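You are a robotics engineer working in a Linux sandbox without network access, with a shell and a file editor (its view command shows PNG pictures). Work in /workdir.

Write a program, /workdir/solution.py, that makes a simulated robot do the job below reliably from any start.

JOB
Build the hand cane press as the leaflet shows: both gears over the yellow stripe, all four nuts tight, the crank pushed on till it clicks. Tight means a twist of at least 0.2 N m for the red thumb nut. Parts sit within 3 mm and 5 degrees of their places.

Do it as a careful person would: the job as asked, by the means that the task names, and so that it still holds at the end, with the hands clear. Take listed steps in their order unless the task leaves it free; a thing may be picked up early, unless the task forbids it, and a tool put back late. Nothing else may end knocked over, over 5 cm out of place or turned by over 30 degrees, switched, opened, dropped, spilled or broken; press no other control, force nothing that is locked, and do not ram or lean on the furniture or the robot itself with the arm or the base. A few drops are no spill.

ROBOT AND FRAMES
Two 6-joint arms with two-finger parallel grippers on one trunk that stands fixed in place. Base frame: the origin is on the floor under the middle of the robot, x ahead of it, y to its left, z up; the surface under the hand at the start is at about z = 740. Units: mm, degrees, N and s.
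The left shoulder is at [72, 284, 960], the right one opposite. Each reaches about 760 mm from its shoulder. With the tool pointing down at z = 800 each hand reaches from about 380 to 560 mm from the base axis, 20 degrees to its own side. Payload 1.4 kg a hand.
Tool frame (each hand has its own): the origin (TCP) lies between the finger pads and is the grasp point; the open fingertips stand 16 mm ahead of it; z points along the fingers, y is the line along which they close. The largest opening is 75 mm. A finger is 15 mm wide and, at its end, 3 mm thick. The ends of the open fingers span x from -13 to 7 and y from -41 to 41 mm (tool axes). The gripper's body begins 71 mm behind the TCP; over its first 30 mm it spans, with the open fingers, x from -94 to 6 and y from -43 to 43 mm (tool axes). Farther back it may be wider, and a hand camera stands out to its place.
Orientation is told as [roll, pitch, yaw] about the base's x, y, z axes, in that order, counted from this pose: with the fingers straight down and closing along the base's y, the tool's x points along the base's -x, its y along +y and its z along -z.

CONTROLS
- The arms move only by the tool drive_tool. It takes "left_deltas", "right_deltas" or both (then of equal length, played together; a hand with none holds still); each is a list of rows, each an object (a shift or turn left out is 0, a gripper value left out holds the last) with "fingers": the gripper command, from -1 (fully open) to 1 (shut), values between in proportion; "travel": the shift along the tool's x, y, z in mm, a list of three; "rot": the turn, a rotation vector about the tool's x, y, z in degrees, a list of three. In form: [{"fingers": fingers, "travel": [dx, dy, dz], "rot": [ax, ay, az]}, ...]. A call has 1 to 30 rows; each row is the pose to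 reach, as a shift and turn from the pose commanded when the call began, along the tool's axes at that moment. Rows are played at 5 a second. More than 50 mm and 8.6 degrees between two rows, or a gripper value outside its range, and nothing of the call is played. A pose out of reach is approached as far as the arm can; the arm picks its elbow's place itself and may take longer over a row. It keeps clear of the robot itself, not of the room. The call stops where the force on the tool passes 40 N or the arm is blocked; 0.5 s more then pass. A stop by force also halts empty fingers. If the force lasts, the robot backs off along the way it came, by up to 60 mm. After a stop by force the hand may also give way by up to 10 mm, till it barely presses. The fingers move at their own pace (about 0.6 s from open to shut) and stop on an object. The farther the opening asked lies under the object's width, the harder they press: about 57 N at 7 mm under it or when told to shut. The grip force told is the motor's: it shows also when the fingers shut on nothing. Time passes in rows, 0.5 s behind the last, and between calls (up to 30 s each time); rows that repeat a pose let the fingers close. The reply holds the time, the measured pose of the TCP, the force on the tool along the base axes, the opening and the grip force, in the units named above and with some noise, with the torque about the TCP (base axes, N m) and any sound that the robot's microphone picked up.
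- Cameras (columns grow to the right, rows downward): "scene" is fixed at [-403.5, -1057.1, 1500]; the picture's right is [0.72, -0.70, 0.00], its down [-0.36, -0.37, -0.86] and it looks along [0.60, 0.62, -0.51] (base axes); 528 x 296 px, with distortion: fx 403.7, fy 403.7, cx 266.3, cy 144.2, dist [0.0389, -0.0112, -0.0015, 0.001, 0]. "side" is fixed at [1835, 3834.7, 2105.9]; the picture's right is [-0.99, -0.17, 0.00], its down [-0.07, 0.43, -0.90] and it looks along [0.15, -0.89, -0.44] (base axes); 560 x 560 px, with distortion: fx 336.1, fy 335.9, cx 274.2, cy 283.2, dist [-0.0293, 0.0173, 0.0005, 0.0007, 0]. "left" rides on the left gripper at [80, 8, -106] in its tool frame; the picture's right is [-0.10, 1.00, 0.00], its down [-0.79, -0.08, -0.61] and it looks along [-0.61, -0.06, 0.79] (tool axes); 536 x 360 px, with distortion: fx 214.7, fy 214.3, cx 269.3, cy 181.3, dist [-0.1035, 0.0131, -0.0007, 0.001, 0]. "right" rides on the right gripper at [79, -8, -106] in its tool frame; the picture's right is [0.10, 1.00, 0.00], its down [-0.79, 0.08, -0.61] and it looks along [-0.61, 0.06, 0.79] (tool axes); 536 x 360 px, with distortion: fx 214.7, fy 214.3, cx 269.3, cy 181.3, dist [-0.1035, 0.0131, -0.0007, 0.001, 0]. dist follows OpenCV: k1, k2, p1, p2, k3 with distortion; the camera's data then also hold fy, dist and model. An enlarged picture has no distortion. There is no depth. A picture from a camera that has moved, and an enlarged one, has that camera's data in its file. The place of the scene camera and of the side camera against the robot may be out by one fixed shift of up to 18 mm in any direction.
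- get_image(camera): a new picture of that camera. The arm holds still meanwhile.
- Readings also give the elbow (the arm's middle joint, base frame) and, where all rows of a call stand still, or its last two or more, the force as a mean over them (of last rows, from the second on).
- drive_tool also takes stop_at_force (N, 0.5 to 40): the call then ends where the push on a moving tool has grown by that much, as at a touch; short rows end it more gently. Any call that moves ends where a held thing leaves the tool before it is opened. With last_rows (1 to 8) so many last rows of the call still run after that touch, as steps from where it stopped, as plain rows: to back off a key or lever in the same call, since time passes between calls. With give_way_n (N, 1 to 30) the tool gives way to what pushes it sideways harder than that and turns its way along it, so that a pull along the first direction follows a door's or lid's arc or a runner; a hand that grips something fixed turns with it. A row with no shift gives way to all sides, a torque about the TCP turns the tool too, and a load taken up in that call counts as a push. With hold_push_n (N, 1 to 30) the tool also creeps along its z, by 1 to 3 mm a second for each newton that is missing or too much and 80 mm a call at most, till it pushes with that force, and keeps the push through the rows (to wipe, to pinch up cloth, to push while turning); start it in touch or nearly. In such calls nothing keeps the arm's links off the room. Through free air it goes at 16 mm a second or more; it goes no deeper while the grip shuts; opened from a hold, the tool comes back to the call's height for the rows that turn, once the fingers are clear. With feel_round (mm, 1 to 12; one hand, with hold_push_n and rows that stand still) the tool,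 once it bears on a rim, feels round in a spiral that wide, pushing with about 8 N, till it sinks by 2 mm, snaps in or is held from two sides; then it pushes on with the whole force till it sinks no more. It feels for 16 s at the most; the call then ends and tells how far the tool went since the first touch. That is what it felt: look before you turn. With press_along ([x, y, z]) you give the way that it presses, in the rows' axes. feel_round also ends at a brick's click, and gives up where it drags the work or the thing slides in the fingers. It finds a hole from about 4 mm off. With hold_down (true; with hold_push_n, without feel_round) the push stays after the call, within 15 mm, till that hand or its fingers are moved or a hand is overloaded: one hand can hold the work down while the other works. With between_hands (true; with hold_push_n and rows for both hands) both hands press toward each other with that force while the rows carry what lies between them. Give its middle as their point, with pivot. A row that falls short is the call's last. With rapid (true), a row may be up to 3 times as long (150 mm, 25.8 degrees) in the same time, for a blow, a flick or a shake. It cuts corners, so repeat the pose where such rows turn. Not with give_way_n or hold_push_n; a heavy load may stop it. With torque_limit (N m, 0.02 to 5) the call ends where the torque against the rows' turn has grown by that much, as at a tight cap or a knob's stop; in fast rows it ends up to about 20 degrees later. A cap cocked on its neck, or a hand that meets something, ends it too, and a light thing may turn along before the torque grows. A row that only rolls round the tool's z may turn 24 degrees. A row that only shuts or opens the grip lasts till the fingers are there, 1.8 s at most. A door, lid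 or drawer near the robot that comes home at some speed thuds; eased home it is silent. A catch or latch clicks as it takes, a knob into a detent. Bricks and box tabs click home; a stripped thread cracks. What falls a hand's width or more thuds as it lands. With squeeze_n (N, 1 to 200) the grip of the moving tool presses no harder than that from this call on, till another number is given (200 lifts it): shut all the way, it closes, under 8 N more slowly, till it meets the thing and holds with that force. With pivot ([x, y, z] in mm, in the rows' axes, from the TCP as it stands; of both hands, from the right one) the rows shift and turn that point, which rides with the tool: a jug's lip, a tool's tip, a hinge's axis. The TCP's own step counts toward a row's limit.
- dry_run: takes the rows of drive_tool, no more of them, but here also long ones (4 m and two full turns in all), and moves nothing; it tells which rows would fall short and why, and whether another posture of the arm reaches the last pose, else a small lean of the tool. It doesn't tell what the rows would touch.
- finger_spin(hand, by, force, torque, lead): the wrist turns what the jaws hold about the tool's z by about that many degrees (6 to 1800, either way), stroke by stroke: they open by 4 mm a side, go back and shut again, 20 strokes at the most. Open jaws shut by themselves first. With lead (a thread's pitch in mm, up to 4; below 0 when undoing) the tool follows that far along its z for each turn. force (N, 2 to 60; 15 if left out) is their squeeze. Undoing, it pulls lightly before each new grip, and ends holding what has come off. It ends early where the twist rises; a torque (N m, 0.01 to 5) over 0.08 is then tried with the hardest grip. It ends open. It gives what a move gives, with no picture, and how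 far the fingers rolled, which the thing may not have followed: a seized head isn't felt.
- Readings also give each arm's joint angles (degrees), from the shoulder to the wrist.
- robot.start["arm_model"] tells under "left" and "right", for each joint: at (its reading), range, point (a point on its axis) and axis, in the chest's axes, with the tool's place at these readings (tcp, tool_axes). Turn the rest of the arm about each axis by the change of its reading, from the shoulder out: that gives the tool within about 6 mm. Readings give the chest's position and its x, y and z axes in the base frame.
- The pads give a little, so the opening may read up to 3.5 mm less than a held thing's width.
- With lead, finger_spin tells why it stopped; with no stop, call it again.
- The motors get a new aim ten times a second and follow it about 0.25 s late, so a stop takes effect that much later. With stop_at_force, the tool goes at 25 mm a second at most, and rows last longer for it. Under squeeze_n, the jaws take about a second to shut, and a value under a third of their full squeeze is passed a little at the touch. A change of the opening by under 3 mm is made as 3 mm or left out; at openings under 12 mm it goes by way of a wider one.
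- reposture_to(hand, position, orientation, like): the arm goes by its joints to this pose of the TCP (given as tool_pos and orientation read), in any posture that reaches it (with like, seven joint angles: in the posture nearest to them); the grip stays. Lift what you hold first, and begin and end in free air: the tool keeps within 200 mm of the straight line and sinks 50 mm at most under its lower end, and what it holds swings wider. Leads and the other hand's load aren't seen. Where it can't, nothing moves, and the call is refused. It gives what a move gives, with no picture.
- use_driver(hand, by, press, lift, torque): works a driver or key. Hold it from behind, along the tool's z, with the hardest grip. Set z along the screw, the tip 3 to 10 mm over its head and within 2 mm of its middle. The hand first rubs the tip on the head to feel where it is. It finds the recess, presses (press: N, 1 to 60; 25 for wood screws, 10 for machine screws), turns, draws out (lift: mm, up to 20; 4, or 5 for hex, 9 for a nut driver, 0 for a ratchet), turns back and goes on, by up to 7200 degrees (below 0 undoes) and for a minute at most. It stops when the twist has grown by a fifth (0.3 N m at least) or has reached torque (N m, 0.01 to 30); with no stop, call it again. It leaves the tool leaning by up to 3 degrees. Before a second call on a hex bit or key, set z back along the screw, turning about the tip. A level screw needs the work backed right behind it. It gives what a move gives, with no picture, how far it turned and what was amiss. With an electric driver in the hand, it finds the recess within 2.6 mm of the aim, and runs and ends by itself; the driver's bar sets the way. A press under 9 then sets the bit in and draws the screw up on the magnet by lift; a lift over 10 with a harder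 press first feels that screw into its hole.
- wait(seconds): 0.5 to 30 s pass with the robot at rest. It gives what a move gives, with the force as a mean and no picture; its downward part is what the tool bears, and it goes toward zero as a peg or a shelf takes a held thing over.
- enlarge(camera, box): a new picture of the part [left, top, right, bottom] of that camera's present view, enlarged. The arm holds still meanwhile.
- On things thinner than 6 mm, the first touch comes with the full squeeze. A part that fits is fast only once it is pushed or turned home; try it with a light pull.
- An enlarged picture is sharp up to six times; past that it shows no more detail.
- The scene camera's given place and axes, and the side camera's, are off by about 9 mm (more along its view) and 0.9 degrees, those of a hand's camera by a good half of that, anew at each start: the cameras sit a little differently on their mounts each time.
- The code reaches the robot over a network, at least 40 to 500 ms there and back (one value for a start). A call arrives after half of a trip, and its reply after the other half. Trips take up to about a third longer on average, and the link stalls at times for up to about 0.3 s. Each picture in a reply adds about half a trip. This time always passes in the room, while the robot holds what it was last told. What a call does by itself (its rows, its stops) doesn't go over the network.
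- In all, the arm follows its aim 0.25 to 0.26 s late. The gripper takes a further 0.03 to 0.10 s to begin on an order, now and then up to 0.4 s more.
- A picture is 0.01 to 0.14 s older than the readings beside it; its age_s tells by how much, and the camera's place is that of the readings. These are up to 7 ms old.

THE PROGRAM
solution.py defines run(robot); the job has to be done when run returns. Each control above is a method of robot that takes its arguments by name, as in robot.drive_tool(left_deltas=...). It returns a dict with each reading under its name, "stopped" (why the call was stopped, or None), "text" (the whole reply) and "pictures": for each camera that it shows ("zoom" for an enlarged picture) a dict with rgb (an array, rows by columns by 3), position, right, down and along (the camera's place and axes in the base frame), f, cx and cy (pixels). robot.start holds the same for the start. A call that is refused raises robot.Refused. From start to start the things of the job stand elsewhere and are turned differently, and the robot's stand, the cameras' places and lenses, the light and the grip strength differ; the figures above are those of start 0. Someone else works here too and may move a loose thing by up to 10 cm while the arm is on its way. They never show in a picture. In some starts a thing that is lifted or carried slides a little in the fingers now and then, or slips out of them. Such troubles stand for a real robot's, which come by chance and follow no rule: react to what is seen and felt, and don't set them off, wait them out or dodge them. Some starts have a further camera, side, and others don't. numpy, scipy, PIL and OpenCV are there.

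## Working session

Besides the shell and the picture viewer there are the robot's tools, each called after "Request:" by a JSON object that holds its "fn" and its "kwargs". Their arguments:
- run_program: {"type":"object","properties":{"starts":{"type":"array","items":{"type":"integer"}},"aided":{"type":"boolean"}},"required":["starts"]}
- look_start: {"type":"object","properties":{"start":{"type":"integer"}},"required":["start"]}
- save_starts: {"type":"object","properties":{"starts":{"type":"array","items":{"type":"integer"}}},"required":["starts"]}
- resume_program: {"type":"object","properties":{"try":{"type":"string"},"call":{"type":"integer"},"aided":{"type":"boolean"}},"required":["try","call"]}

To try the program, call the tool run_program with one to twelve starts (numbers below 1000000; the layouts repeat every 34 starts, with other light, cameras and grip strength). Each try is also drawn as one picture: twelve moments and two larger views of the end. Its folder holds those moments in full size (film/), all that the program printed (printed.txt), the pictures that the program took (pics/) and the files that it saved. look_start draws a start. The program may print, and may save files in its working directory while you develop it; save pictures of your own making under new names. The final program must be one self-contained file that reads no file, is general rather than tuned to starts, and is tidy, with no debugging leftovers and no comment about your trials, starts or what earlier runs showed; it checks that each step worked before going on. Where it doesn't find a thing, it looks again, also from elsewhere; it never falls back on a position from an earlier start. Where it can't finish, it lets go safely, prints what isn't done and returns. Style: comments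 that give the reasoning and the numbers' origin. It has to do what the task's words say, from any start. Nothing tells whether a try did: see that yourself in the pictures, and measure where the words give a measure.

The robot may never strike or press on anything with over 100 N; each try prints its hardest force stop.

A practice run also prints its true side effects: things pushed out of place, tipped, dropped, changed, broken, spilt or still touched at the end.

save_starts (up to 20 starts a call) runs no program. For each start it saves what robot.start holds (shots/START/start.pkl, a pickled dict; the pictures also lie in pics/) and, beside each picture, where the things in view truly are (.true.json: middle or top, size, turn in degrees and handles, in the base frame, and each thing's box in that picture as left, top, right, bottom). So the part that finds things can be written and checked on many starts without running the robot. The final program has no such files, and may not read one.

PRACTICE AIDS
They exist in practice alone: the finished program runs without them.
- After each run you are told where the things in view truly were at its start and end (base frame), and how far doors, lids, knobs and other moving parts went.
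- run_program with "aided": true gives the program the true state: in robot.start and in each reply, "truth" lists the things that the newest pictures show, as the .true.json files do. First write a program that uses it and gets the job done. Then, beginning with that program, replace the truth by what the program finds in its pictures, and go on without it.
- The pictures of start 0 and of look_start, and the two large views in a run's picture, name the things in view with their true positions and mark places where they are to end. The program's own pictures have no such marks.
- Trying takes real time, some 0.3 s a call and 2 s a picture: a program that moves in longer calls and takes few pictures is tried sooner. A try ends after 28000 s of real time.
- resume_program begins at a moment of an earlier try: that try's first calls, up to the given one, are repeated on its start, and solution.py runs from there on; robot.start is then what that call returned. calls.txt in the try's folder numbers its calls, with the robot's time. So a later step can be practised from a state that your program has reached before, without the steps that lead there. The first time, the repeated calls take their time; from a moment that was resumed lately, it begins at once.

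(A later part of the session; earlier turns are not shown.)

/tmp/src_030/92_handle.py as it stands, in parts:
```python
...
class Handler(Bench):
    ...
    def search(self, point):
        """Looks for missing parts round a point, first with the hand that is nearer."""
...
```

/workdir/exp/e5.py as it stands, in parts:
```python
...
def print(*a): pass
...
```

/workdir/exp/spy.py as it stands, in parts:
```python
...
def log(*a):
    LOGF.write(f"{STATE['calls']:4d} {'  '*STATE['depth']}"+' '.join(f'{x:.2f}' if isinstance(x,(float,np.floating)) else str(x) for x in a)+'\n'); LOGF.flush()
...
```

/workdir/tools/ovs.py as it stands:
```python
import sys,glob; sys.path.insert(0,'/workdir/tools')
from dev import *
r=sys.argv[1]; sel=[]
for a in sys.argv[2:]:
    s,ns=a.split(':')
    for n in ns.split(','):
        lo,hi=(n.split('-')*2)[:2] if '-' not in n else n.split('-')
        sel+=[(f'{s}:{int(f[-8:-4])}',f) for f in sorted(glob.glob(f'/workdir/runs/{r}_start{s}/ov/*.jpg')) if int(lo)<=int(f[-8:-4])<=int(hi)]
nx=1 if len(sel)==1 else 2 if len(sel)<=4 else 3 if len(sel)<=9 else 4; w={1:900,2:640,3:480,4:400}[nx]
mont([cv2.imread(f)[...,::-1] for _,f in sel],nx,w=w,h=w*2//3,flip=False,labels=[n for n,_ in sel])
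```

Request:
{"fn": "run_program", "kwargs": {"starts": [34,54,56,57,58,59,60,61,62,63], "aided": true}}

```text
start 34: the program ran to its end; ended at 1949 s after 1258 calls; force stops 0; side effects: none; picture: runs/030_start34/film.png
truly, at the start (base frame, mm): short-shafted roller middle [718.0, -128.0, 780.0], turned -168.0 degrees; hand press frame middle [532.0, -334.0, 831.0], turned -135.0 degrees; long-shafted roller middle [786.0, -189.0, 780.0], turned -170.0 degrees; juice pan middle [683.0, -36.0, 761.0], turned -124.0 degrees; pulp strainer middle [608.0, -147.0, 758.0], turned -124.0 degrees; feed plate middle [647.0, 59.0, 760.0], turned 49.0 degrees; brass bearing block middle [319.0, -374.0, 762.0], turned 40.0 degrees; white spacer block middle [383.0, -400.0, 775.0], turned 70.0 degrees; black top block middle [293.0, -307.0, 761.0], turned 178.0 degrees; clamp bridge middle [448.0, -491.0, 755.0], turned -135.0 degrees; brass bearing block middle [225.0, -596.0, 757.0], turned -109.0 degrees; white spacer block middle [337.0, -485.0, 775.0], turned -135.0 degrees; black top block middle [231.0, -379.0, 761.0], turned -135.0 degrees; clamp bridge middle [395.0, -544.0, 755.0], turned -135.0 degrees; red thumb nut middle [369.0, -333.0, 752.0], turned 134.0 degrees; red thumb nut middle [209.0, -433.0, 756.0], turned -171.0 degrees
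truly, at the end (base frame, mm): short-shafted roller middle [438.0, -236.0, 812.0], turned 135.0 degrees; hand press frame middle [432.0, -242.0, 831.0], turned -135.0 degrees; long-shafted roller middle [430.0, -244.0, 866.0], turned 135.0 degrees; juice pan middle [431.0, -241.0, 768.0], turned -136.0 degrees; pulp strainer middle [429.0, -241.0, 769.0], turned -136.0 degrees; feed plate middle [390.0, -199.0, 840.0], turned 44.0 degrees; brass bearing block middle [386.0, -287.0, 799.0], turned 45.0 degrees; white spacer block middle [478.0, -196.0, 840.0], turned 45.0 degrees; black top block middle [386.0, -287.0, 880.0], turned 45.0 degrees; clamp bridge middle [386.0, -287.0, 901.0], turned -136.0 degrees; brass bearing block middle [477.0, -196.0, 799.0], turned 45.0 degrees; white spacer block middle [386.0, -287.0, 840.0], turned -135.0 degrees; black top block middle [478.0, -196.0, 880.0], turned 45.0 degrees; clamp bridge middle [477.0, -198.0, 901.0], turned -136.0 degrees; red thumb nut middle [456.0, -175.0, 916.0], turned -13.0 degrees; red thumb nut middle [407.0, -308.0, 916.0], turned -119.0 degrees
failed set() doubts []

start 54: the program ran to its end; ended at 1923 s after 1205 calls; force stops 0; side effects: none; picture: runs/030_start54/film.png
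truly, at the start (base frame, mm): short-shafted roller middle [549.0, 407.0, 780.0], turned -123.0 degrees; hand press frame middle [554.0, 137.0, 831.0], turned -89.0 degrees; long-shafted roller middle [640.0, 414.0, 780.0], turned -125.0 degrees; juice pan middle [458.0, 445.0, 761.0], turned -78.0 degrees; pulp strainer middle [486.0, 314.0, 758.0], turned -78.0 degrees; feed plate middle [337.0, 429.0, 757.0], turned 94.0 degrees; brass bearing block middle [415.0, 23.0, 759.0], turned 172.0 degrees; white spacer block middle [469.0, -43.0, 775.0], turned 65.0 degrees; black top block middle [391.0, -36.0, 761.0], turned 173.0 degrees; clamp bridge middle [614.0, -30.0, 755.0], turned -90.0 degrees; brass bearing block middle [454.0, -97.0, 762.0], turned 169.0 degrees; white spacer block middle [505.0, -147.0, 775.0], turned -10.0 degrees; black top block middle [376.0, -93.0, 761.0], turned 179.0 degrees; clamp bridge middle [614.0, -105.0, 755.0], turned -90.0 degrees; red thumb nut middle [368.0, -148.0, 756.0], turned -162.0 degrees; red thumb nut middle [365.0, 19.0, 751.0], turned 143.0 degrees
truly, at the end (base frame, mm): short-shafted roller middle [440.0, 143.0, 812.0], turned -176.0 degrees; hand press frame middle [441.0, 136.0, 831.0], turned -86.0 degrees; long-shafted roller middle [440.0, 133.0, 866.0], turned -176.0 degrees; juice pan middle [440.0, 135.0, 768.0], turned 94.0 degrees; pulp strainer middle [438.0, 135.0, 769.0], turned -86.0 degrees; feed plate middle [381.0, 132.0, 840.0], turned -86.0 degrees; brass bearing block middle [436.0, 200.0, 799.0], turned -86.0 degrees; white spacer block middle [445.0, 72.0, 840.0], turned 94.0 degrees; black top block middle [436.0, 200.0, 880.0], turned 94.0 degrees; clamp bridge middle [435.0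, 200.0, 901.0], turned -86.0 degrees; brass bearing block middle [446.0, 72.0, 799.0], turned 94.0 degrees; white spacer block middle [435.0, 200.0, 840.0], turned 94.0 degrees; black top block middle [446.0, 72.0, 880.0], turned -86.0 degrees; clamp bridge middle [444.0, 71.0, 901.0], turned -86.0 degrees; red thumb nut middle [475.0, 74.0, 916.0], turned -104.0 degrees; red thumb nut middle [406.0, 198.0, 916.0], turned 156.0 degrees
failed set() doubts []

start 56: the program ran to its end; ended at 1663 s after 1137 calls; force stops 0; side effects: none; picture: runs/030_start56/film.png
truly, at the start (base frame, mm): short-shafted roller middle [549.0, 357.0, 780.0], turned -110.0 degrees; hand press frame middle [584.0, 77.0, 831.0], turned -89.0 degrees; long-shafted roller middle [640.0, 363.0, 780.0], turned -113.0 degrees; juice pan middle [363.0, 417.0, 761.0], turned -158.0 degrees; pulp strainer middle [486.0, 264.0, 758.0], turned -78.0 degrees; feed plate middle [397.0, 317.0, 760.0], turned -78.0 degrees; brass bearing block middle [456.0, -80.0, 762.0], turned -90.0 degrees; white spacer block middle [500.0, -78.0, 775.0], turned 19.0 degrees; black top block middle [355.0, -91.0, 761.0], turned 136.0 degrees; clamp bridge middle [614.0, -80.0, 755.0], turned -90.0 degrees; brass bearing block middle [456.0, -155.0, 762.0], turned -90.0 degrees; white spacer block middle [487.0, -295.0, 771.0], turned -178.0 degrees; black top block middle [381.0, -155.0, 761.0], turned -90.0 degrees; clamp bridge middle [614.0, -155.0, 755.0], turned -90.0 degrees; red thumb nut middle [448.0, -30.0, 751.0], turned 139.0 degrees; red thumb nut middle [329.0, -264.0, 752.0], turned -179.0 degrees
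truly, at the end (base frame, mm): short-shafted roller middle [441.0, 84.0, 812.0], turned -176.0 degrees; hand press frame middle [441.0, 76.0, 831.0], turned -86.0 degrees; long-shafted roller middle [442.0, 73.0, 866.0], turned -176.0 degrees; juice pan middle [441.0, 76.0, 768.0], turned 93.0 degrees; pulp strainer middle [441.0, 76.0, 769.0], turned -87.0 degrees; feed plate middle [382.0, 73.0, 840.0], turned -86.0 degrees; brass bearing block middle [446.0, 11.0, 799.0], turned -86.0 degrees; white spacer block middle [437.0, 140.0, 840.0], turned -86.0 degrees; black top block middle [437.0, 140.0, 880.0], turned 94.0 degrees; clamp bridge middle [436.0, 139.0, 901.0], turned -86.0 degrees; brass bearing block middle [438.0, 140.0, 799.0], turned -86.0 degrees; white spacer block middle [445.0, 12.0, 840.0], turned -86.0 degrees; black top block middle [446.0, 12.0, 880.0], turned -87.0 degrees; clamp bridge middle [445.0, 13.0, 901.0], turned -87.0 degrees; red thumb nut middle [467.0, 142.0, 916.0], turned -144.0 degrees; red thumb nut middle [329.0, -264.0, 752.0], turned -179.0 degrees
failed {8} doubts []

start 57: the program ran to its end; ended at 1898 s after 1240 calls; force stops 0; side effects: none; picture: runs/030_start57/film.png
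truly, at the start (base frame, mm): short-shafted roller middle [549.0, 307.0, 780.0], turned -118.0 degrees; hand press frame middle [573.0, 30.0, 831.0], turned -87.0 degrees; long-shafted roller middle [640.0, 313.0, 780.0], turned -121.0 degrees; juice pan middle [458.0, 345.0, 761.0], turned -78.0 degrees; pulp strainer middle [486.0, 214.0, 758.0], turned -78.0 degrees; feed plate middle [397.0, 267.0, 760.0], turned -78.0 degrees; brass bearing block middle [456.0, -130.0, 762.0], turned -90.0 degrees; white spacer block middle [496.0, -147.0, 775.0], turned -33.0 degrees; black top block middle [359.0, -95.0, 761.0], turned 59.0 degrees; clamp bridge middle [592.0, -110.0, 755.0], turned 92.0 degrees; brass bearing block middle [458.0, -318.0, 762.0], turned 33.0 degrees; white spacer block middle [501.0, -226.0, 775.0], turned -19.0 degrees; black top block middle [378.0, -163.0, 761.0], turned -158.0 degrees; clamp bridge middle [614.0, -205.0, 755.0], turned -90.0 degrees; red thumb nut middle [657.0, -350.0, 750.0], turned -46.0 degrees; red thumb nut middle [439.0, -267.0, 756.0], turned -90.0 degrees
truly, at the end (base frame, mm): short-shafted roller middle [439.0, 30.0, 812.0], turned 3.0 degrees; hand press frame middle [439.0, 23.0, 831.0], turned -87.0 degrees; long-shafted roller middle [439.0, 21.0, 866.0], turned 10.0 degrees; juice pan middle [439.0, 23.0, 768.0], turned -86.0 degrees; pulp strainer middle [437.0, 23.0, 769.0], turned -86.0 degrees; feed plate middle [380.0, 21.0, 840.0], turned -86.0 degrees; brass bearing block middle [435.0, 88.0, 799.0], turned -87.0 degrees; white spacer block middle [435.0, 88.0, 840.0], turned -87.0 degrees; black top block middle [435.0, 88.0, 880.0], turned 93.0 degrees; clamp bridge middle [435.0,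 87.0, 901.0], turned 93.0 degrees; brass bearing block middle [443.0, -41.0, 799.0], turned 93.0 degrees; white spacer block middle [443.0, -41.0, 840.0], turned -87.0 degrees; black top block middle [443.0, -41.0, 880.0], turned -87.0 degrees; clamp bridge middle [442.0, -41.0, 901.0], turned -87.0 degrees; red thumb nut middle [466.0, 89.0, 916.0], turned -8.0 degrees; red thumb nut middle [473.0, -39.0, 916.0], turned 165.0 degrees
failed set() doubts []

start 58: the program ran to its end; ended at 2362 s after 1574 calls; force stops 0; side effects: none; picture: runs/030_start58/film.png
truly, at the start (base frame, mm): short-shafted roller middle [549.0, 357.0, 780.0], turned -111.0 degrees; hand press frame middle [563.0, 90.0, 831.0], turned -90.0 degrees; long-shafted roller middle [640.0, 364.0, 780.0], turned -113.0 degrees; juice pan middle [375.0, 430.0, 761.0], turned 179.0 degrees; pulp strainer middle [486.0, 264.0, 758.0], turned -78.0 degrees; feed plate middle [397.0, 317.0, 760.0], turned -78.0 degrees; brass bearing block middle [418.0, -119.0, 762.0], turned 81.0 degrees; white spacer block middle [469.0, -84.0, 775.0], turned 172.0 degrees; black top block middle [381.0, -44.0, 761.0], turned -98.0 degrees; clamp bridge middle [603.0, -68.0, 755.0], turned -8.0 degrees; brass bearing block middle [512.0, -212.0, 762.0], turned 141.0 degrees; white spacer block middle [495.0, -154.0, 775.0], turned 61.0 degrees; black top block middle [419.0, -168.0, 761.0], turned 78.0 degrees; clamp bridge middle [614.0, -155.0, 755.0], turned -90.0 degrees; red thumb nut middle [354.0, -141.0, 756.0], turned -38.0 degrees; red thumb nut middle [421.0, -264.0, 756.0], turned 169.0 degrees
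truly, at the end (base frame, mm): short-shafted roller middle [447.0, 100.0, 812.0], turned -178.0 degrees; hand press frame middle [448.0, 91.0, 831.0], turned -88.0 degrees; long-shafted roller middle [448.0, 88.0, 866.0], turned -178.0 degrees; juice pan middle [446.0, 91.0, 768.0], turned 92.0 degrees; pulp strainer middle [447.0, 91.0, 769.0], turned -88.0 degrees; feed plate middle [389.0, 88.0, 840.0], turned -88.0 degrees; brass bearing block middle [445.0, 155.0, 799.0], turned 92.0 degrees; white spacer block middle [450.0, 27.0, 840.0], turned 92.0 degrees; black top block middle [450.0, 27.0, 880.0], turned -89.0 degrees; clamp bridge middle [445.0, 154.0, 901.0], turned -88.0 degrees; brass bearing block middle [450.0, 27.0, 799.0], turned 92.0 degrees; white spacer block middle [446.0, 156.0, 840.0], turned 92.0 degrees; black top block middle [445.0, 156.0, 880.0], turned 92.0 degrees; clamp bridge middle [450.0, 28.0, 901.0], turned -88.0 degrees; red thumb nut middle [476.0, 156.0, 916.0], turned -12.0 degrees; red thumb nut middle [479.0, 28.0, 916.0], turned 82.0 degrees
failed set() doubts []

start 59: the program ran to its end; ended at 2045 s after 1194 calls; force stops 0; side effects: none; picture: runs/030_start59/film.png
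truly, at the start (base frame, mm): short-shafted roller middle [549.0, 407.0, 780.0], turned -111.0 degrees; hand press frame middle [581.0, 132.0, 831.0], turned -90.0 degrees; long-shafted roller middle [640.0, 414.0, 780.0], turned -113.0 degrees; juice pan middle [377.0, 486.0, 761.0], turned -24.0 degrees; pulp strainer middle [486.0, 314.0, 758.0], turned -78.0 degrees; feed plate middle [397.0, 367.0, 760.0], turned -78.0 degrees; brass bearing block middle [456.0, -30.0, 762.0], turned -90.0 degrees; white spacer block middle [501.0, -12.0, 775.0], turned -42.0 degrees; black top block middle [401.0, 22.0, 758.0], turned 145.0 degrees; clamp bridge middle [614.0, -30.0, 755.0], turned -90.0 degrees; brass bearing block middle [456.0, -105.0, 762.0], turned -90.0 degrees; white spacer block middle [513.0, -271.0, 753.0], turned -30.0 degrees; black top block middle [381.0, -105.0, 761.0], turned -90.0 degrees; clamp bridge middle [518.0, -100.0, 755.0], turned -79.0 degrees; red thumb nut middle [360.0, -155.0, 756.0], turned 57.0 degrees; red thumb nut middle [439.0, -167.0, 756.0], turned -90.0 degrees
truly, at the end (base frame, mm): short-shafted roller middle [435.0, 142.0, 812.0], turned -175.0 degrees; hand press frame middle [436.0, 135.0, 831.0], turned -86.0 degrees; long-shafted roller middle [436.0, 132.0, 866.0], turned -176.0 degrees; juice pan middle [436.0, 134.0, 768.0], turned -85.0 degrees; pulp strainer middle [435.0, 135.0, 769.0], turned -86.0 degrees; feed plate middle [377.0, 131.0, 840.0], turned -85.0 degrees; brass bearing block middle [430.0, 199.0, 799.0], turned -85.0 degrees; white spacer block middle [441.0, 71.0, 840.0], turned -86.0 degrees; black top block middle [441.0, 71.0, 880.0], turned 94.0 degrees; clamp bridge middle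 [431.0, 198.0, 901.0], turned -86.0 degrees; brass bearing block middle [441.0, 71.0, 799.0], turned -85.0 degrees; white spacer block middle [431.0, 199.0, 840.0], turned 94.0 degrees; black top block middle [430.0, 199.0, 880.0], turned -86.0 degrees; clamp bridge middle [440.0, 70.0, 901.0], turned -86.0 degrees; red thumb nut middle [411.0, 69.0, 916.0], turned 113.0 degrees; red thumb nut middle [401.0, 197.0, 916.0], turned -40.0 degrees
failed set() doubts []

start 60: the program ran to its end; ended at 1905 s after 1185 calls; force stops 1, the hardest at 40 N; side effects: none; picture: runs/030_start60/film.png
truly, at the start (base frame, mm): short-shafted roller middle [543.0, 306.0, 780.0], turned -119.0 degrees; hand press frame middle [565.0, 33.0, 831.0], turned -88.0 degrees; long-shafted roller middle [634.0, 311.0, 780.0], turned -122.0 degrees; juice pan middle [453.0, 345.0, 761.0], turned -79.0 degrees; pulp strainer middle [478.0, 214.0, 758.0], turned -79.0 degrees; feed plate middle [390.0, 268.0, 760.0], turned -79.0 degrees; brass bearing block middle [456.0, -130.0, 762.0], turned -90.0 degrees; white spacer block middle [497.0, -113.0, 775.0], turned 18.0 degrees; black top block middle [370.0, -169.0, 761.0], turned 90.0 degrees; clamp bridge middle [614.0, -130.0, 755.0], turned -90.0 degrees; brass bearing block middle [445.0, -267.0, 762.0], turned 123.0 degrees; white spacer block middle [451.0, -191.0, 775.0], turned -69.0 degrees; black top block middle [367.0, -226.0, 761.0], turned 165.0 degrees; clamp bridge middle [539.0, -291.0, 755.0], turned -160.0 degrees; red thumb nut middle [356.0, -336.0, 756.0], turned -7.0 degrees; red thumb nut middle [361.0, -94.0, 756.0], turned -4.0 degrees
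truly, at the end (base frame, mm): short-shafted roller middle [426.0, 37.0, 812.0], turned 2.0 degrees; hand press frame middle [426.0, 28.0, 831.0], turned -87.0 degrees; long-shafted roller middle [427.0, 25.0, 866.0], turned -177.0 degrees; juice pan middle [426.0, 28.0, 768.0], turned -87.0 degrees; pulp strainer middle [425.0, 29.0, 769.0], turned -87.0 degrees; feed plate middle [367.0, 25.0, 840.0], turned -88.0 degrees; brass bearing block middle [424.0, 92.0, 799.0], turned -87.0 degrees; white spacer block middle [424.0, 92.0, 840.0], turned -87.0 degrees; black top block middle [430.0, -37.0, 880.0], turned 92.0 degrees; clamp bridge middle [422.0, 91.0, 901.0], turned -87.0 degrees; brass bearing block middle [429.0, -36.0, 799.0], turned 92.0 degrees; white spacer block middle [430.0, -37.0, 840.0], turned -87.0 degrees; black top block middle [423.0, 92.0, 880.0], turned -87.0 degrees; clamp bridge middle [429.0, -36.0, 901.0], turned -87.0 degrees; red thumb nut middle [399.0, -38.0, 916.0], turned -85.0 degrees; red thumb nut middle [393.0, 90.0, 916.0], turned 158.0 degrees
failed set() doubts []

start 61: the program ran to its end; ended at 1772 s after 1170 calls; force stops 0; side effects: none; picture: runs/030_start61/film.png
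truly, at the start (base frame, mm): short-shafted roller middle [499.0, 407.0, 780.0], turned -129.0 degrees; hand press frame middle [529.0, 132.0, 831.0], turned -94.0 degrees; long-shafted roller middle [590.0, 413.0, 780.0], turned -132.0 degrees; juice pan middle [378.0, 534.0, 753.0], turned 10.0 degrees; pulp strainer middle [436.0, 314.0, 758.0], turned -78.0 degrees; feed plate middle [325.0, 354.0, 760.0], turned 91.0 degrees; brass bearing block middle [373.0, -21.0, 762.0], turned -39.0 degrees; white spacer block middle [481.0, -30.0, 775.0], turned -90.0 degrees; black top block middle [307.0, -46.0, 761.0], turned 21.0 degrees; clamp bridge middle [564.0, -30.0, 755.0], turned -90.0 degrees; brass bearing block middle [406.0, -105.0, 762.0], turned -90.0 degrees; white spacer block middle [481.0, -105.0, 775.0], turned -90.0 degrees; black top block middle [317.0, -159.0, 761.0], turned -63.0 degrees; clamp bridge middle [564.0, -105.0, 755.0], turned -90.0 degrees; red thumb nut middle [353.0, -218.0, 756.0], turned -163.0 degrees; red thumb nut middle [389.0, -167.0, 756.0], turned -90.0 degrees
truly, at the end (base frame, mm): short-shafted roller middle [421.0, 147.0, 812.0], turned 179.0 degrees; hand press frame middle [420.0, 140.0, 831.0], turned -91.0 degrees; long-shafted roller middle [420.0, 137.0, 866.0], turned 179.0 degrees; juice pan middle [420.0, 139.0, 768.0], turned -91.0 degrees; pulp strainer middle [419.0, 140.0, 769.0], turned -92.0 degrees; feed plate middle [361.0, 141.0, 840.0], turned -91.0 degrees; brass bearing block middle [419.0, 75.0, 799.0], turned -91.0 degrees; white spacer block middle [421.0, 204.0, 840.0], turned -91.0 degrees; black top block middle [419.0, 76.0, 880.0], turned 89.0 degrees; clamp bridge middle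 [419.0, 75.0, 901.0], turned -91.0 degrees; brass bearing block middle [422.0, 204.0, 799.0], turned -91.0 degrees; white spacer block middle [419.0, 76.0, 840.0], turned -91.0 degrees; black top block middle [422.0, 204.0, 880.0], turned -91.0 degrees; clamp bridge middle [421.0, 204.0, 901.0], turned -91.0 degrees; red thumb nut middle [392.0, 204.0, 916.0], turned -122.0 degrees; red thumb nut middle [449.0, 75.0, 916.0], turned -48.0 degrees
failed set() doubts []

start 62: the program ran to its end; ended at 2144 s after 1174 calls; force stops 0; side effects: none; picture: runs/030_start62/film.png
truly, at the start (base frame, mm): short-shafted roller middle [549.0, 457.0, 780.0], turned -110.0 degrees; hand press frame middle [563.0, 190.0, 831.0], turned -90.0 degrees; long-shafted roller middle [640.0, 463.0, 780.0], turned -113.0 degrees; juice pan middle [372.0, 538.0, 761.0], turned 26.0 degrees; pulp strainer middle [486.0, 364.0, 758.0], turned -78.0 degrees; feed plate middle [397.0, 417.0, 760.0], turned -78.0 degrees; brass bearing block middle [364.0, 32.0, 762.0], turned -1.0 degrees; white spacer block middle [531.0, 20.0, 775.0], turned -90.0 degrees; black top block middle [439.0, 84.0, 753.0], turned -110.0 degrees; clamp bridge middle [614.0, 20.0, 755.0], turned -90.0 degrees; brass bearing block middle [477.0, -107.0, 762.0], turned -127.0 degrees; white spacer block middle [480.0, -40.0, 775.0], turned -97.0 degrees; black top block middle [381.0, -55.0, 761.0], turned -90.0 degrees; clamp bridge middle [614.0, -55.0, 755.0], turned -90.0 degrees; red thumb nut middle [365.0, -144.0, 756.0], turned 57.0 degrees; red thumb nut middle [427.0, -41.0, 756.0], turned -87.0 degrees
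truly, at the end (base frame, mm): short-shafted roller middle [445.0, 200.0, 812.0], turned -177.0 degrees; hand press frame middle [446.0, 191.0, 831.0], turned -87.0 degrees; long-shafted roller middle [446.0, 188.0, 866.0], turned -176.0 degrees; juice pan middle [444.0, 191.0, 768.0], turned -86.0 degrees; pulp strainer middle [445.0, 192.0, 769.0], turned -87.0 degrees; feed plate middle [387.0, 188.0, 840.0], turned -86.0 degrees; brass bearing block middle [441.0, 255.0, 799.0], turned 93.0 degrees; white spacer block middle [441.0, 255.0, 840.0], turned -86.0 degrees; black top block middle [441.0, 255.0, 880.0], turned 94.0 degrees; clamp bridge middle [448.0, 128.0, 901.0], turned -87.0 degrees; brass bearing block middle [449.0, 127.0, 799.0], turned -86.0 degrees; white spacer block middle [450.0, 127.0, 840.0], turned -86.0 degrees; black top block middle [450.0, 127.0, 880.0], turned -86.0 degrees; clamp bridge middle [441.0, 255.0, 901.0], turned -87.0 degrees; red thumb nut middle [480.0, 129.0, 916.0], turned 124.0 degrees; red thumb nut middle [420.0, 125.0, 916.0], turned -146.0 degrees
failed set() doubts []

start 63: the program ran to its end; ended at 1775 s after 1209 calls; force stops 0; side effects: none; picture: runs/030_start63/film.png
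truly, at the start (base frame, mm): short-shafted roller middle [549.0, 407.0, 780.0], turned -118.0 degrees; hand press frame middle [568.0, 132.0, 831.0], turned -93.0 degrees; long-shafted roller middle [640.0, 413.0, 780.0], turned -121.0 degrees; juice pan middle [458.0, 445.0, 761.0], turned -78.0 degrees; pulp strainer middle [486.0, 314.0, 758.0], turned -78.0 degrees; feed plate middle [397.0, 367.0, 760.0], turned -78.0 degrees; brass bearing block middle [412.0, -5.0, 762.0], turned -95.0 degrees; white spacer block middle [493.0, -46.0, 775.0], turned -114.0 degrees; black top block middle [354.0, -14.0, 761.0], turned -10.0 degrees; clamp bridge middle [614.0, -30.0, 755.0], turned -90.0 degrees; brass bearing block middle [596.0, -263.0, 758.0], turned -15.0 degrees; white spacer block middle [483.0, -131.0, 775.0], turned 165.0 degrees; black top block middle [401.0, -93.0, 761.0], turned -139.0 degrees; clamp bridge middle [614.0, -105.0, 755.0], turned -90.0 degrees; red thumb nut middle [363.0, -146.0, 756.0], turned 120.0 degrees; red thumb nut middle [439.0, -167.0, 756.0], turned -90.0 degrees
truly, at the end (base frame, mm): short-shafted roller middle [450.0, 147.0, 812.0], turned -180.0 degrees; hand press frame middle [450.0, 139.0, 831.0], turned -90.0 degrees; long-shafted roller middle [451.0, 137.0, 866.0], turned -180.0 degrees; juice pan middle [450.0, 139.0, 768.0], turned -90.0 degrees; pulp strainer middle [449.0, 139.0, 769.0], turned -91.0 degrees; feed plate middle [390.0, 140.0, 840.0], turned -90.0 degrees; brass bearing block middle [450.0, 204.0, 799.0], turned -90.0 degrees; white spacer block middle [450.0, 204.0, 840.0], turned -90.0 degrees; black top block middle [451.0, 75.0, 880.0], turned 90.0 degrees; clamp bridge middle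 [449.0, 203.0, 901.0], turned -90.0 degrees; brass bearing block middle [450.0, 75.0, 799.0], turned -90.0 degrees; white spacer block middle [451.0, 76.0, 840.0], turned 90.0 degrees; black top block middle [450.0, 204.0, 880.0], turned -90.0 degrees; clamp bridge middle [449.0, 74.0, 901.0], turned -90.0 degrees; red thumb nut middle [420.0, 75.0, 916.0], turned 165.0 degrees; red thumb nut middle [480.0, 75.0, 916.0], turned -79.0 degrees
failed set() doubts []
```

```bash
cd /workdir; python3 tools/sum.py 030 2>&1 | cut -c1-260 | head -70
```

```text
start34 survey@52 near@148[put drag3] s0_0@293[gone miss gone miss gone miss gone miss gone miss gone miss gone miss put snag4] s1_0@351[snag] s2_0@380 s2_1@409 s3_0@448 s4_0@479 s4_1@509 s5_0@565[put] s6_0@598 s6_1@623 s7_0@647 s7_1@670 s8_0@790 s8_1@909 s8_2
start54 survey@52 near@117[put2 drag] s0_0@167 s1_0@263[M:retake] s2_0@291 s2_1@324 s3_0@367 s4_0@402 s4_1@436 s5_0@466 s6_0@490 s6_1@514 s7_0@541 s7_1@581[M:slip put] s8_0@699 s8_1@822 s8_2@960 s8_3@1105[put] s9_0@1131 s10_0@1198[put snag snap] [] cpu 86.02 r
start56 survey@74 near@124[put drag] s0_0@183[snag] s1_0@276[M:retake] s2_0@306 s2_1@344 s3_0@385 s4_0@420 s4_1@457 s5_0@494 s6_0@520 s6_1@544 s7_0@572 s7_1@602 s8_0@725 s8_1@852 s8_2@1033[M:slid put snag2] s8_3@1076[UNF:no] s9_0@1101 s10_0@1130[snap] [] cpu 7
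start57 survey@52 near@101[put drag] s0_0@165[snag] s1_0@258[M:retake] s2_0@286 s2_1@333[M:slip put M:slip] s3_0@372 s4_0@412[M:slip] s4_1@448[snag] s5_0@488 s6_0@518[gone miss] s6_1@543 s7_0@569 s7_1@592 s8_0@710 s8_1@852 s8_2@1012[M:slid put snag2] s8_3@1143
start58 survey@52 near@84[drag] s0_0@186[snag2 M:slid put snag] s1_0@306[M:retake snag3] s2_0@336 s2_1@369 s3_0@409 s4_0@459[snag] s4_1@493 s5_0@525 s6_0@548 s6_1@588[put] s7_0@616 s7_1@676[put miss] s8_0@834 s8_1@957 s8_2@1268[M:stud4 M:frame M:stud] s8_3@142
start59 survey@52 near@102[put drag] s0_0@153 s1_0@196 s2_0@223 s2_1@255 s3_0@295 s4_0@334 s4_1@383[put] s5_0@414 s6_0@438 s6_1@465 s7_0@494 s7_1@518 s8_0@632 s8_1@798 s8_2@947 s8_3@1092[put] s9_0@1119 s10_0@1187[put snag2 snap] [] cpu 83.03 rss 598 04:42:40
start60 survey@52 near@102[put drag] s0_0@154 s1_0@201 s2_0@231 s2_1@263 s3_0@302 s4_0@333 s4_1@372[snag] s5_0@403 s6_0@428 s6_1@457 s7_0@486 s7_1@519[gone miss] s8_0@637 s8_1@754 s8_2@925 s8_3@1082 s9_0@1108 s10_0@1178[put snag2 snap] [] cpu 81.16 rss 462 04:
start61 survey@52 near@87[drag] s0_0@136 s1_0@184 s2_0@211 s2_1@239 s3_0@280 s4_0@315 s4_1@350 s5_0@386 s6_0@413 s6_1@437 s7_0@465 s7_1@537[gone miss put] s8_0@683[snag3] s8_1@829 s8_2@958 s8_3@1099 s9_0@1130 s10_0@1163[snap] [] cpu 79.81 rss 388 04:35:48
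start62 survey@52 near@100[put drag] s0_0@153 s1_0@219[snag2] s2_0@253 s2_1@288 s3_0@331 s4_0@366 s4_1@400 s5_0@437 s6_0@460 s6_1@488 s7_0@513 s7_1@540 s8_0@675 s8_1@831 s8_2@956 s8_3@1092 s9_0@1117 s10_0@1167[put snap] [] cpu 72.43 rss 532 04:43:29
start63 survey@52 near@84[drag] s0_0@133 s1_0@179 s2_0@205 s2_1@236 s3_0@275 s4_0@310 s4_1@339 s5_0@369 s6_0@391 s6_1@417 s7_0@456[gone miss] s7_1@483 s8_0@600 s8_1@749 s8_2@919 s8_3@1060[snag2] s9_0@1086 s10_0@1202[M:frame put snag5 snap] [] cpu 70.88 rss 533
```

```bash
cd /workdir && grep -n -E 'found|UNFINISHED|MISHAP|CHECKPOINT s8|tour ->' runs/030_start56/log.txt | cut -c1-130; cat runs/030_start56/printed.txt | head
```

```text
93:  52   tour -> .
95:  52     found feed plate [391.4 323.5 759.6] up [ 0. -0.  1.]
96:  52     found crank [ 563.8 -252.9  759.6] up [ 0.  1. -0.]
97:  52     found nut [443.9 -24.1 751. ] up [0.2 0.5 0.8]
98:  52     found nut [ 405.2 -266.3  753.5] up [-0.  0.  1.]
99:  52     found nut [ 471.2 -217.1  753.2] up [-0. -0.  1.]
100:  52     found brass block [ 454.  -149.3  758.7] up [ 0. -0.  1.]
101:  52     found brass block [453.4 -74.4 759.4] up [-0. -0.  1.]
102:  52     found long roller [632.1 368.1 777.8] up [-0. -0.  1.]
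103:  52     found short roller [542.2 362.1 777.3] up [-0. -0.  1.]
104:  52     found pan [350.8 420.2 764.2] up [0. 0. 1.]
105:  52     found strainer [480.1 270.4 756.9] up [-0. -0.  1.]
106:  52     found white block [ 478.9 -294.   774.7] up [0.  0.3 1. ]
107:  52     found bridge [611.1 -73.8 752. ] up [-0.  0.  1.]
108:  52     found black block [351.3 -85.6 759.7] up [ 0. -0.  1.]
109:  52     found black block [ 375.8 -153.8  758.4] up [-0. -0.  1.]
110:  52     found white block [496.9 -72.2 773.9] up [0. 0. 1.]
111:  52     found bridge [ 612.4 -148.8  751.7] up [ 0. -0.  1.]
146:  74   tour -> .
470: 231   MISHAP TEST retake
1536: 725 CHECKPOINT s8_0 call 725 t 1033.40 cpu 61.46 rss 519 04:08:22
1739: 852 CHECKPOINT s8_1 call 852 t 1238.60 cpu 65.26 rss 519 04:14:45
1762: 861       MISHAP the nut has slid too far in the fingers
2037:1033 CHECKPOINT s8_2 call 1033 t 1527.70 cpu 70.60 rss 519 04:24:50
2075:1054       tour -> .
2111:1076       tour -> .
2114:1076 UNFINISHED no nut could be taken up
2116:1076 CHECKPOINT s8_3 call 1076 t 1574.20 cpu 73.12 rss 519 04:25:35
failed {8} doubts []
```

```bash
cd /workdir && sed -n '60,148p' runs/030_start56/log.txt | grep -E 'overview (left|right)|-> None' | cut -c1-100; python3 tools/ovs.py 030 56:44,46,48,50,52,1047-1054
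```

```text
  31     overview left [407.5 128.2 748. ] 0 310
  33     overview left [413.6 278.4 748. ] 0 310
  35     overview left [409.6 438.3 748. ] 0 310
  37     overview left [579.5 442.7 748. ] 0 310
  39     overview left [583.6 282.7 748. ] 0 310
  41     overview right [410.1  28.2 748. ] 0 310
  44     overview right [ 423.9 -121.5  748. ] 0 310
  46     overview right [ 428.  -281.5  748. ] 0 310
  48     overview right [ 597.9 -277.1  748. ] 0 310
  50     overview right [ 593.8 -117.2  748. ] 0 310
  52     overview left [407.5 128.2 748. ] 25 260
  55     overview left [413.6 278.4 748. ] 25 260
  57     overview left [409.6 438.3 748. ] 25 260
  59     overview left [579.5 442.7 748. ] 25 260
  61     overview left [583.6 282.7 748. ] 25 260
  63     overview right [410.1  28.2 748. ] -25 260
  66     overview right [ 423.9 -121.5  748. ] -25 260
  68     overview right [ 428.  -281.5  748. ] -25 260
  70     overview right [ 597.9 -277.1  748. ] -25 260
  72     overview right [ 593.8 -117.2  748. ] -25 260
```

View /workdir/view/a.png

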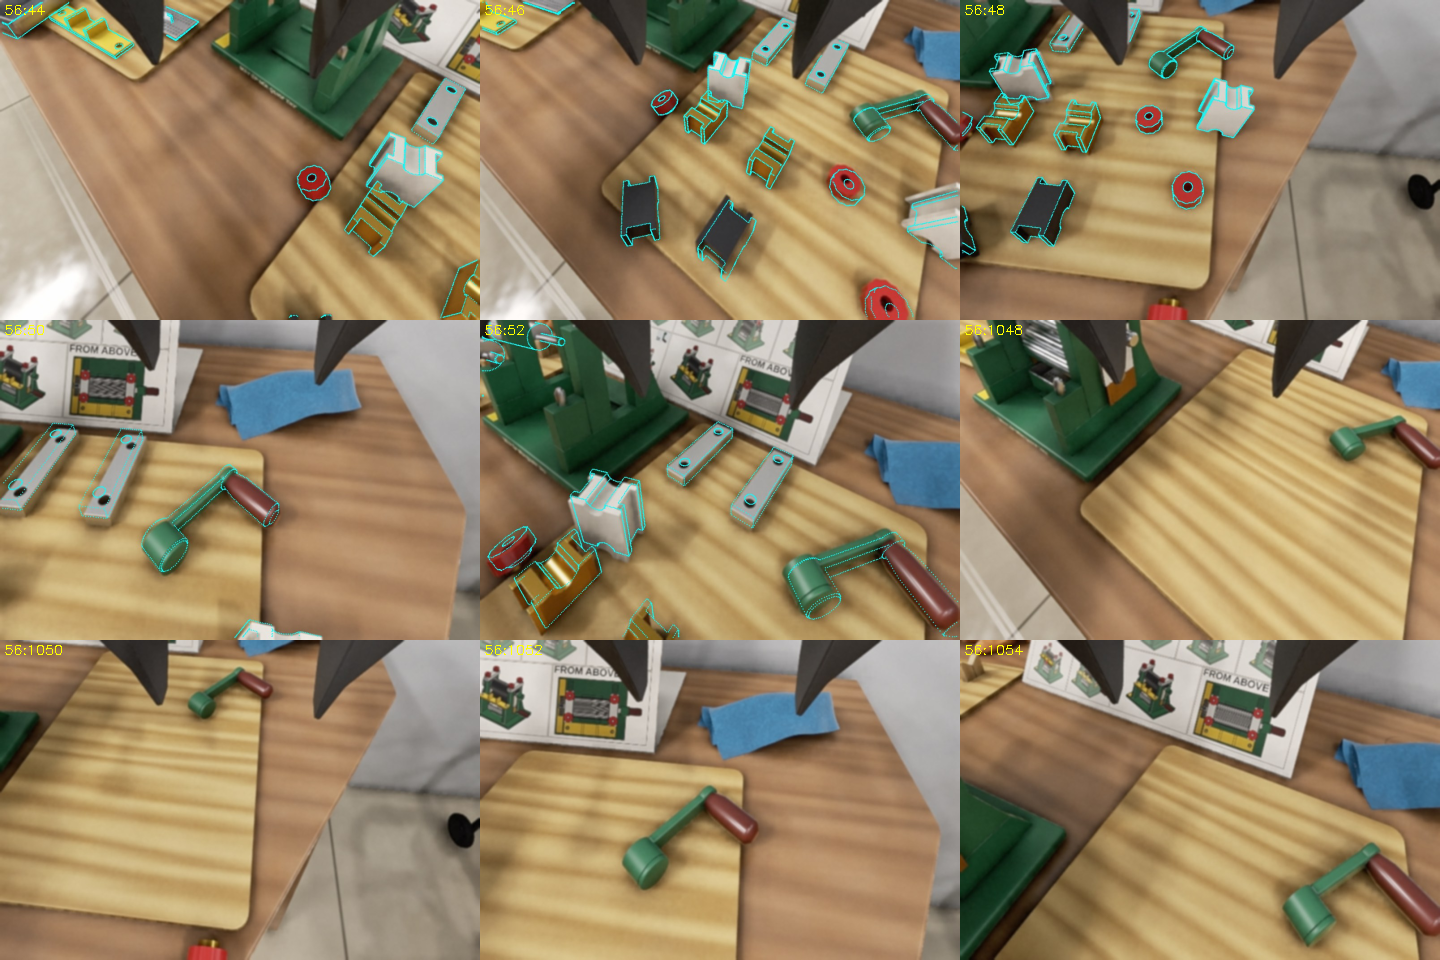

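```bash
cd /workdir && python3 tools/sum.py 030 2>&1 | cut -c250-520 | head; cat tools/lg.sh; tools/lg.sh 030_start34 148 185 'glide|arch|settle' 130 | head -70
```

```text
_1@909 s8_2@1049[miss snag] s8_3@1169 s9_0@1212[put] s10_0@1251[gone miss snap] [] cpu 111.66 rss 558 04:37:12
cpu 86.02 rss 578 04:36:44
p] [] cpu 76.94 rss 519 04:28:04
] s8_3@1143 s9_0@1170 s10_0@1233[snag2 snap] [] cpu 77.26 rss 564 04:35:40
d] s8_3@1426 s9_0@1496[snag4] s10_0@1567[put snag2 snap] [] cpu 89.07 rss 539 04:50:25
 04:42:40
rss 462 04:37:19
:35:48

.88 rss 533 04:34:11
#!/bin/bash
# lg.sh RUN from to [grep -v pattern] [width]
awk -v a=$2 -v b=$3 '$1>=a && $1<=b' /workdir/runs/$1/log.txt | grep -vE "${4:-@@@}" | sed 's/  */ /g; s/\[ /[/g; s/ \]/]/g' | cut -c1-${5:-150}
 148 fit ['frame'] 0.78 1184 [1.2 0.6 1. 0.4 -0.2 -0.1]
 148 fit ['frame'] 0.70 1184 [-1. -0.1 0.1 0. 0.2 -0.1]
 148 view_frame -> True
 148 review_frame -> None
 148 draw_near -> None
 148 CHECKPOINT near call 148 t 242.10 cpu 37.49 rss 436 03:47:48
 148 empty_hands
 148 empty_hands -> None
 148 fit_one (pan>[0. 0. 28.])
 148 put_in (pan>[0. 0. 28.])
 148 fetch (pan>[0. 0. 28.])
 148 move pan@[674.8 -34.2 761.4] .
 148 take pan@[674.8 -34.2 761.4] -1 .
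 149 inspect right pan@[674.8 -34.2 761.4]
 150 best feed plate 0.47 1.00 [0.5 -2.2 2.1 0.7 -0.3 -0.6]
 151 best pan 0.53 1.00 [15.9 23.9 -4.8 -3.2 -4.5 -0.3]
 151 recognise pan 0.46
 151 best pan 0.59 1.00 [0.9 1. -0.3 0.5 -0.4 -1.1]
 151 overview right [674.8 -34.2 761.4] 0
 153 overview -> .
 153 note_parts (.)
 153 found pan [678.1 -33.7 754.7] up [0. 0. 1.]
 153 note_parts -> (pan@[678.1 -33.7 761.6])
 153 inspect -> False
 153 take -> None
 153 move -> True
 153 move pan@[678.1 -33.7 761.6] .
 153 take pan@[678.1 -33.7 761.6] -1 .
 154 inspect right pan@[678.1 -33.7 761.6]
 155 best feed plate 0.48 1.00 [-0.3 3.7 -0.5 0.6 0.6 -0.2]
 156 best pan 0.51 1.00 [19.3 29.7 -4.5 -3.9 -5. -1.1]
 156 recognise pan 0.40
 156 best pan 0.54 1.00 [0.7 0.9 0.5 1.2 -0.8 -0.7]
 156 overview right [678.1 -33.7 761.6] 0
 158 overview -> .
 158 note_parts (.)
 158 found pan [677.3 -33. 754.8] up [0. 0. 1.]
 158 note_parts -> (pan@[677.3 -33. 761.6])
 158 inspect -> False
 158 take -> None
 158 move -> True
 158 move pan@[677.3 -33. 761.6] .
 158 take pan@[677.3 -33. 761.6] -1 .
 159 inspect right pan@[677.3 -33. 761.6]
 160 best feed plate 0.48 1.00 [-0.7 4.1 -1.1 0.7 0.6 -0.2]
 161 best pan 0.53 1.00 [7.3 10.2 -5.4 2.3 -1.7 -1.2]
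 161 recognise pan 0.42
 161 best pan 0.62 1.00 [1. 2.1 -1.1 -0.5 -0.9 -0.6]
 161 overview right [677.3 -33. 761.6] 0
 163 overview -> .
 163 note_parts (.)
 163 found pan [677.7 -33.3 754.6] up [0. 0. 1.]
 163 note_parts -> (pan@[677.7 -33.3 761.7])
 163 inspect -> False
 163 take -> None
 163 move -> True
 163 move pan@[677.7 -33.3 761.7] .
 163 take pan@[677.7 -33.3 761.7] -1 .
 164 inspect right pan@[677.7 -33.3 761.7]
 165 best feed plate 0.57 1.00 [1.6 10.7 -3.3 1.3 1.1 -0.4]
 166 best pan 0.52 0.99 [5.4 8.2 -4.7 0.2 -3.6 -1.7]
 166 recognise pan 0.43
 166 best pan 0.55 1.00 [0.5 1.3 -0.6 0. -0.5 -0.6]
 166 overview right [677.7 -33.3 761.7] 0
 168 overview -> .
 168 note_parts (.)
 168 found pan [677.7 -33.1 754.8] up [0. 0. 1.]
 168 note_parts -> (pan@[677.7 -33.1 761.5])
 168 inspect -> False
 168 take -> None
```

```bash
cd /workdir && python3 - <<'E'
import glob,re
for d in sorted(glob.glob('runs/030_start*')):
    L=open(d+'/log.txt').read().split('\n')
    for k,l in enumerate(L):
        if 'inspect -> False' in l:
            m=k
            while not re.search(r'inspect (left|right)',L[m]): m-=1
            kind=L[m].split()[3].split('@')[0]
            b=[x.split() for x in L[m:k] if ('best '+kind in x or 'recognise' in x)]
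            print(d[-2:],b[0][0] if b else '',L[m].split('inspect')[1].strip(),[' '.join(w for w in x[1:6] if re.match(r'^[01]\.\d\d$',w)) for x in b],[x.split('found')[1].split('up')[0] for x in L[m:k] if 'found' in x])
E
python3 tools/ovs.py 030 34:151,153,156,161
```

```text
34 151 right pan@[674.8 -34.2 761.4] ['0.53 1.00', '0.46', '0.59 1.00'] [' pan [678.1 -33.7 754.7] ']
34 156 right pan@[678.1 -33.7 761.6] ['0.51 1.00', '0.40', '0.54 1.00'] [' pan [677.3 -33.  754.8] ']
34 161 right pan@[677.3 -33.  761.6] ['0.53 1.00', '0.42', '0.62 1.00'] [' pan [677.7 -33.3 754.6] ']
34 166 right pan@[677.7 -33.3 761.7] ['0.52 0.99', '0.43', '0.55 1.00'] [' pan [677.7 -33.1 754.8] ']
34 171 right pan@[677.7 -33.1 761.5] ['0.57 1.00', '0.44', '0.58 1.00'] [' pan [678.  -33.2 754.9] ']
34 176 right pan@[678.  -33.2 761.6] ['0.59 1.00', '0.46', '0.59 1.00'] [' pan [677.8 -33.7 755. ] ']
34 181 right pan@[677.8 -33.7 761.5] ['0.57 1.00', '0.40', '0.51 1.00'] [' pan [677.5 -33.9 753.6] ']
34 1214 right crank@[ 309.  -520.1  759.6] ['0.21 0.73', '0.15', '0.39 0.76'] [' crank [ 271.1 -476.8  766.6] ']
57 492 right black block@[ 370.8 -164.7  761. ] ['0.10 0.99', '0.03', '0.12 1.00'] [' black block [ 453.8 -217.2  761.3] ']
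60 490 right bridge@[ 600.8 -162.8  755. ] ['0.55 1.00', '0.44', '0.56 1.00'] [' bridge [ 568.9 -179.   751.3] ']
61 467 right bridge@[ 574.2 -120.9  755. ] ['0.12 1.00', '0.45', '0.48 1.00'] []
63 420 right bridge@[ 610.  -100.7  755. ] ['0.79 1.00', '0.41 1.00', '0.42', '0.59 1.00'] [' bridge [550.5 -92.9 751.5] ']
```

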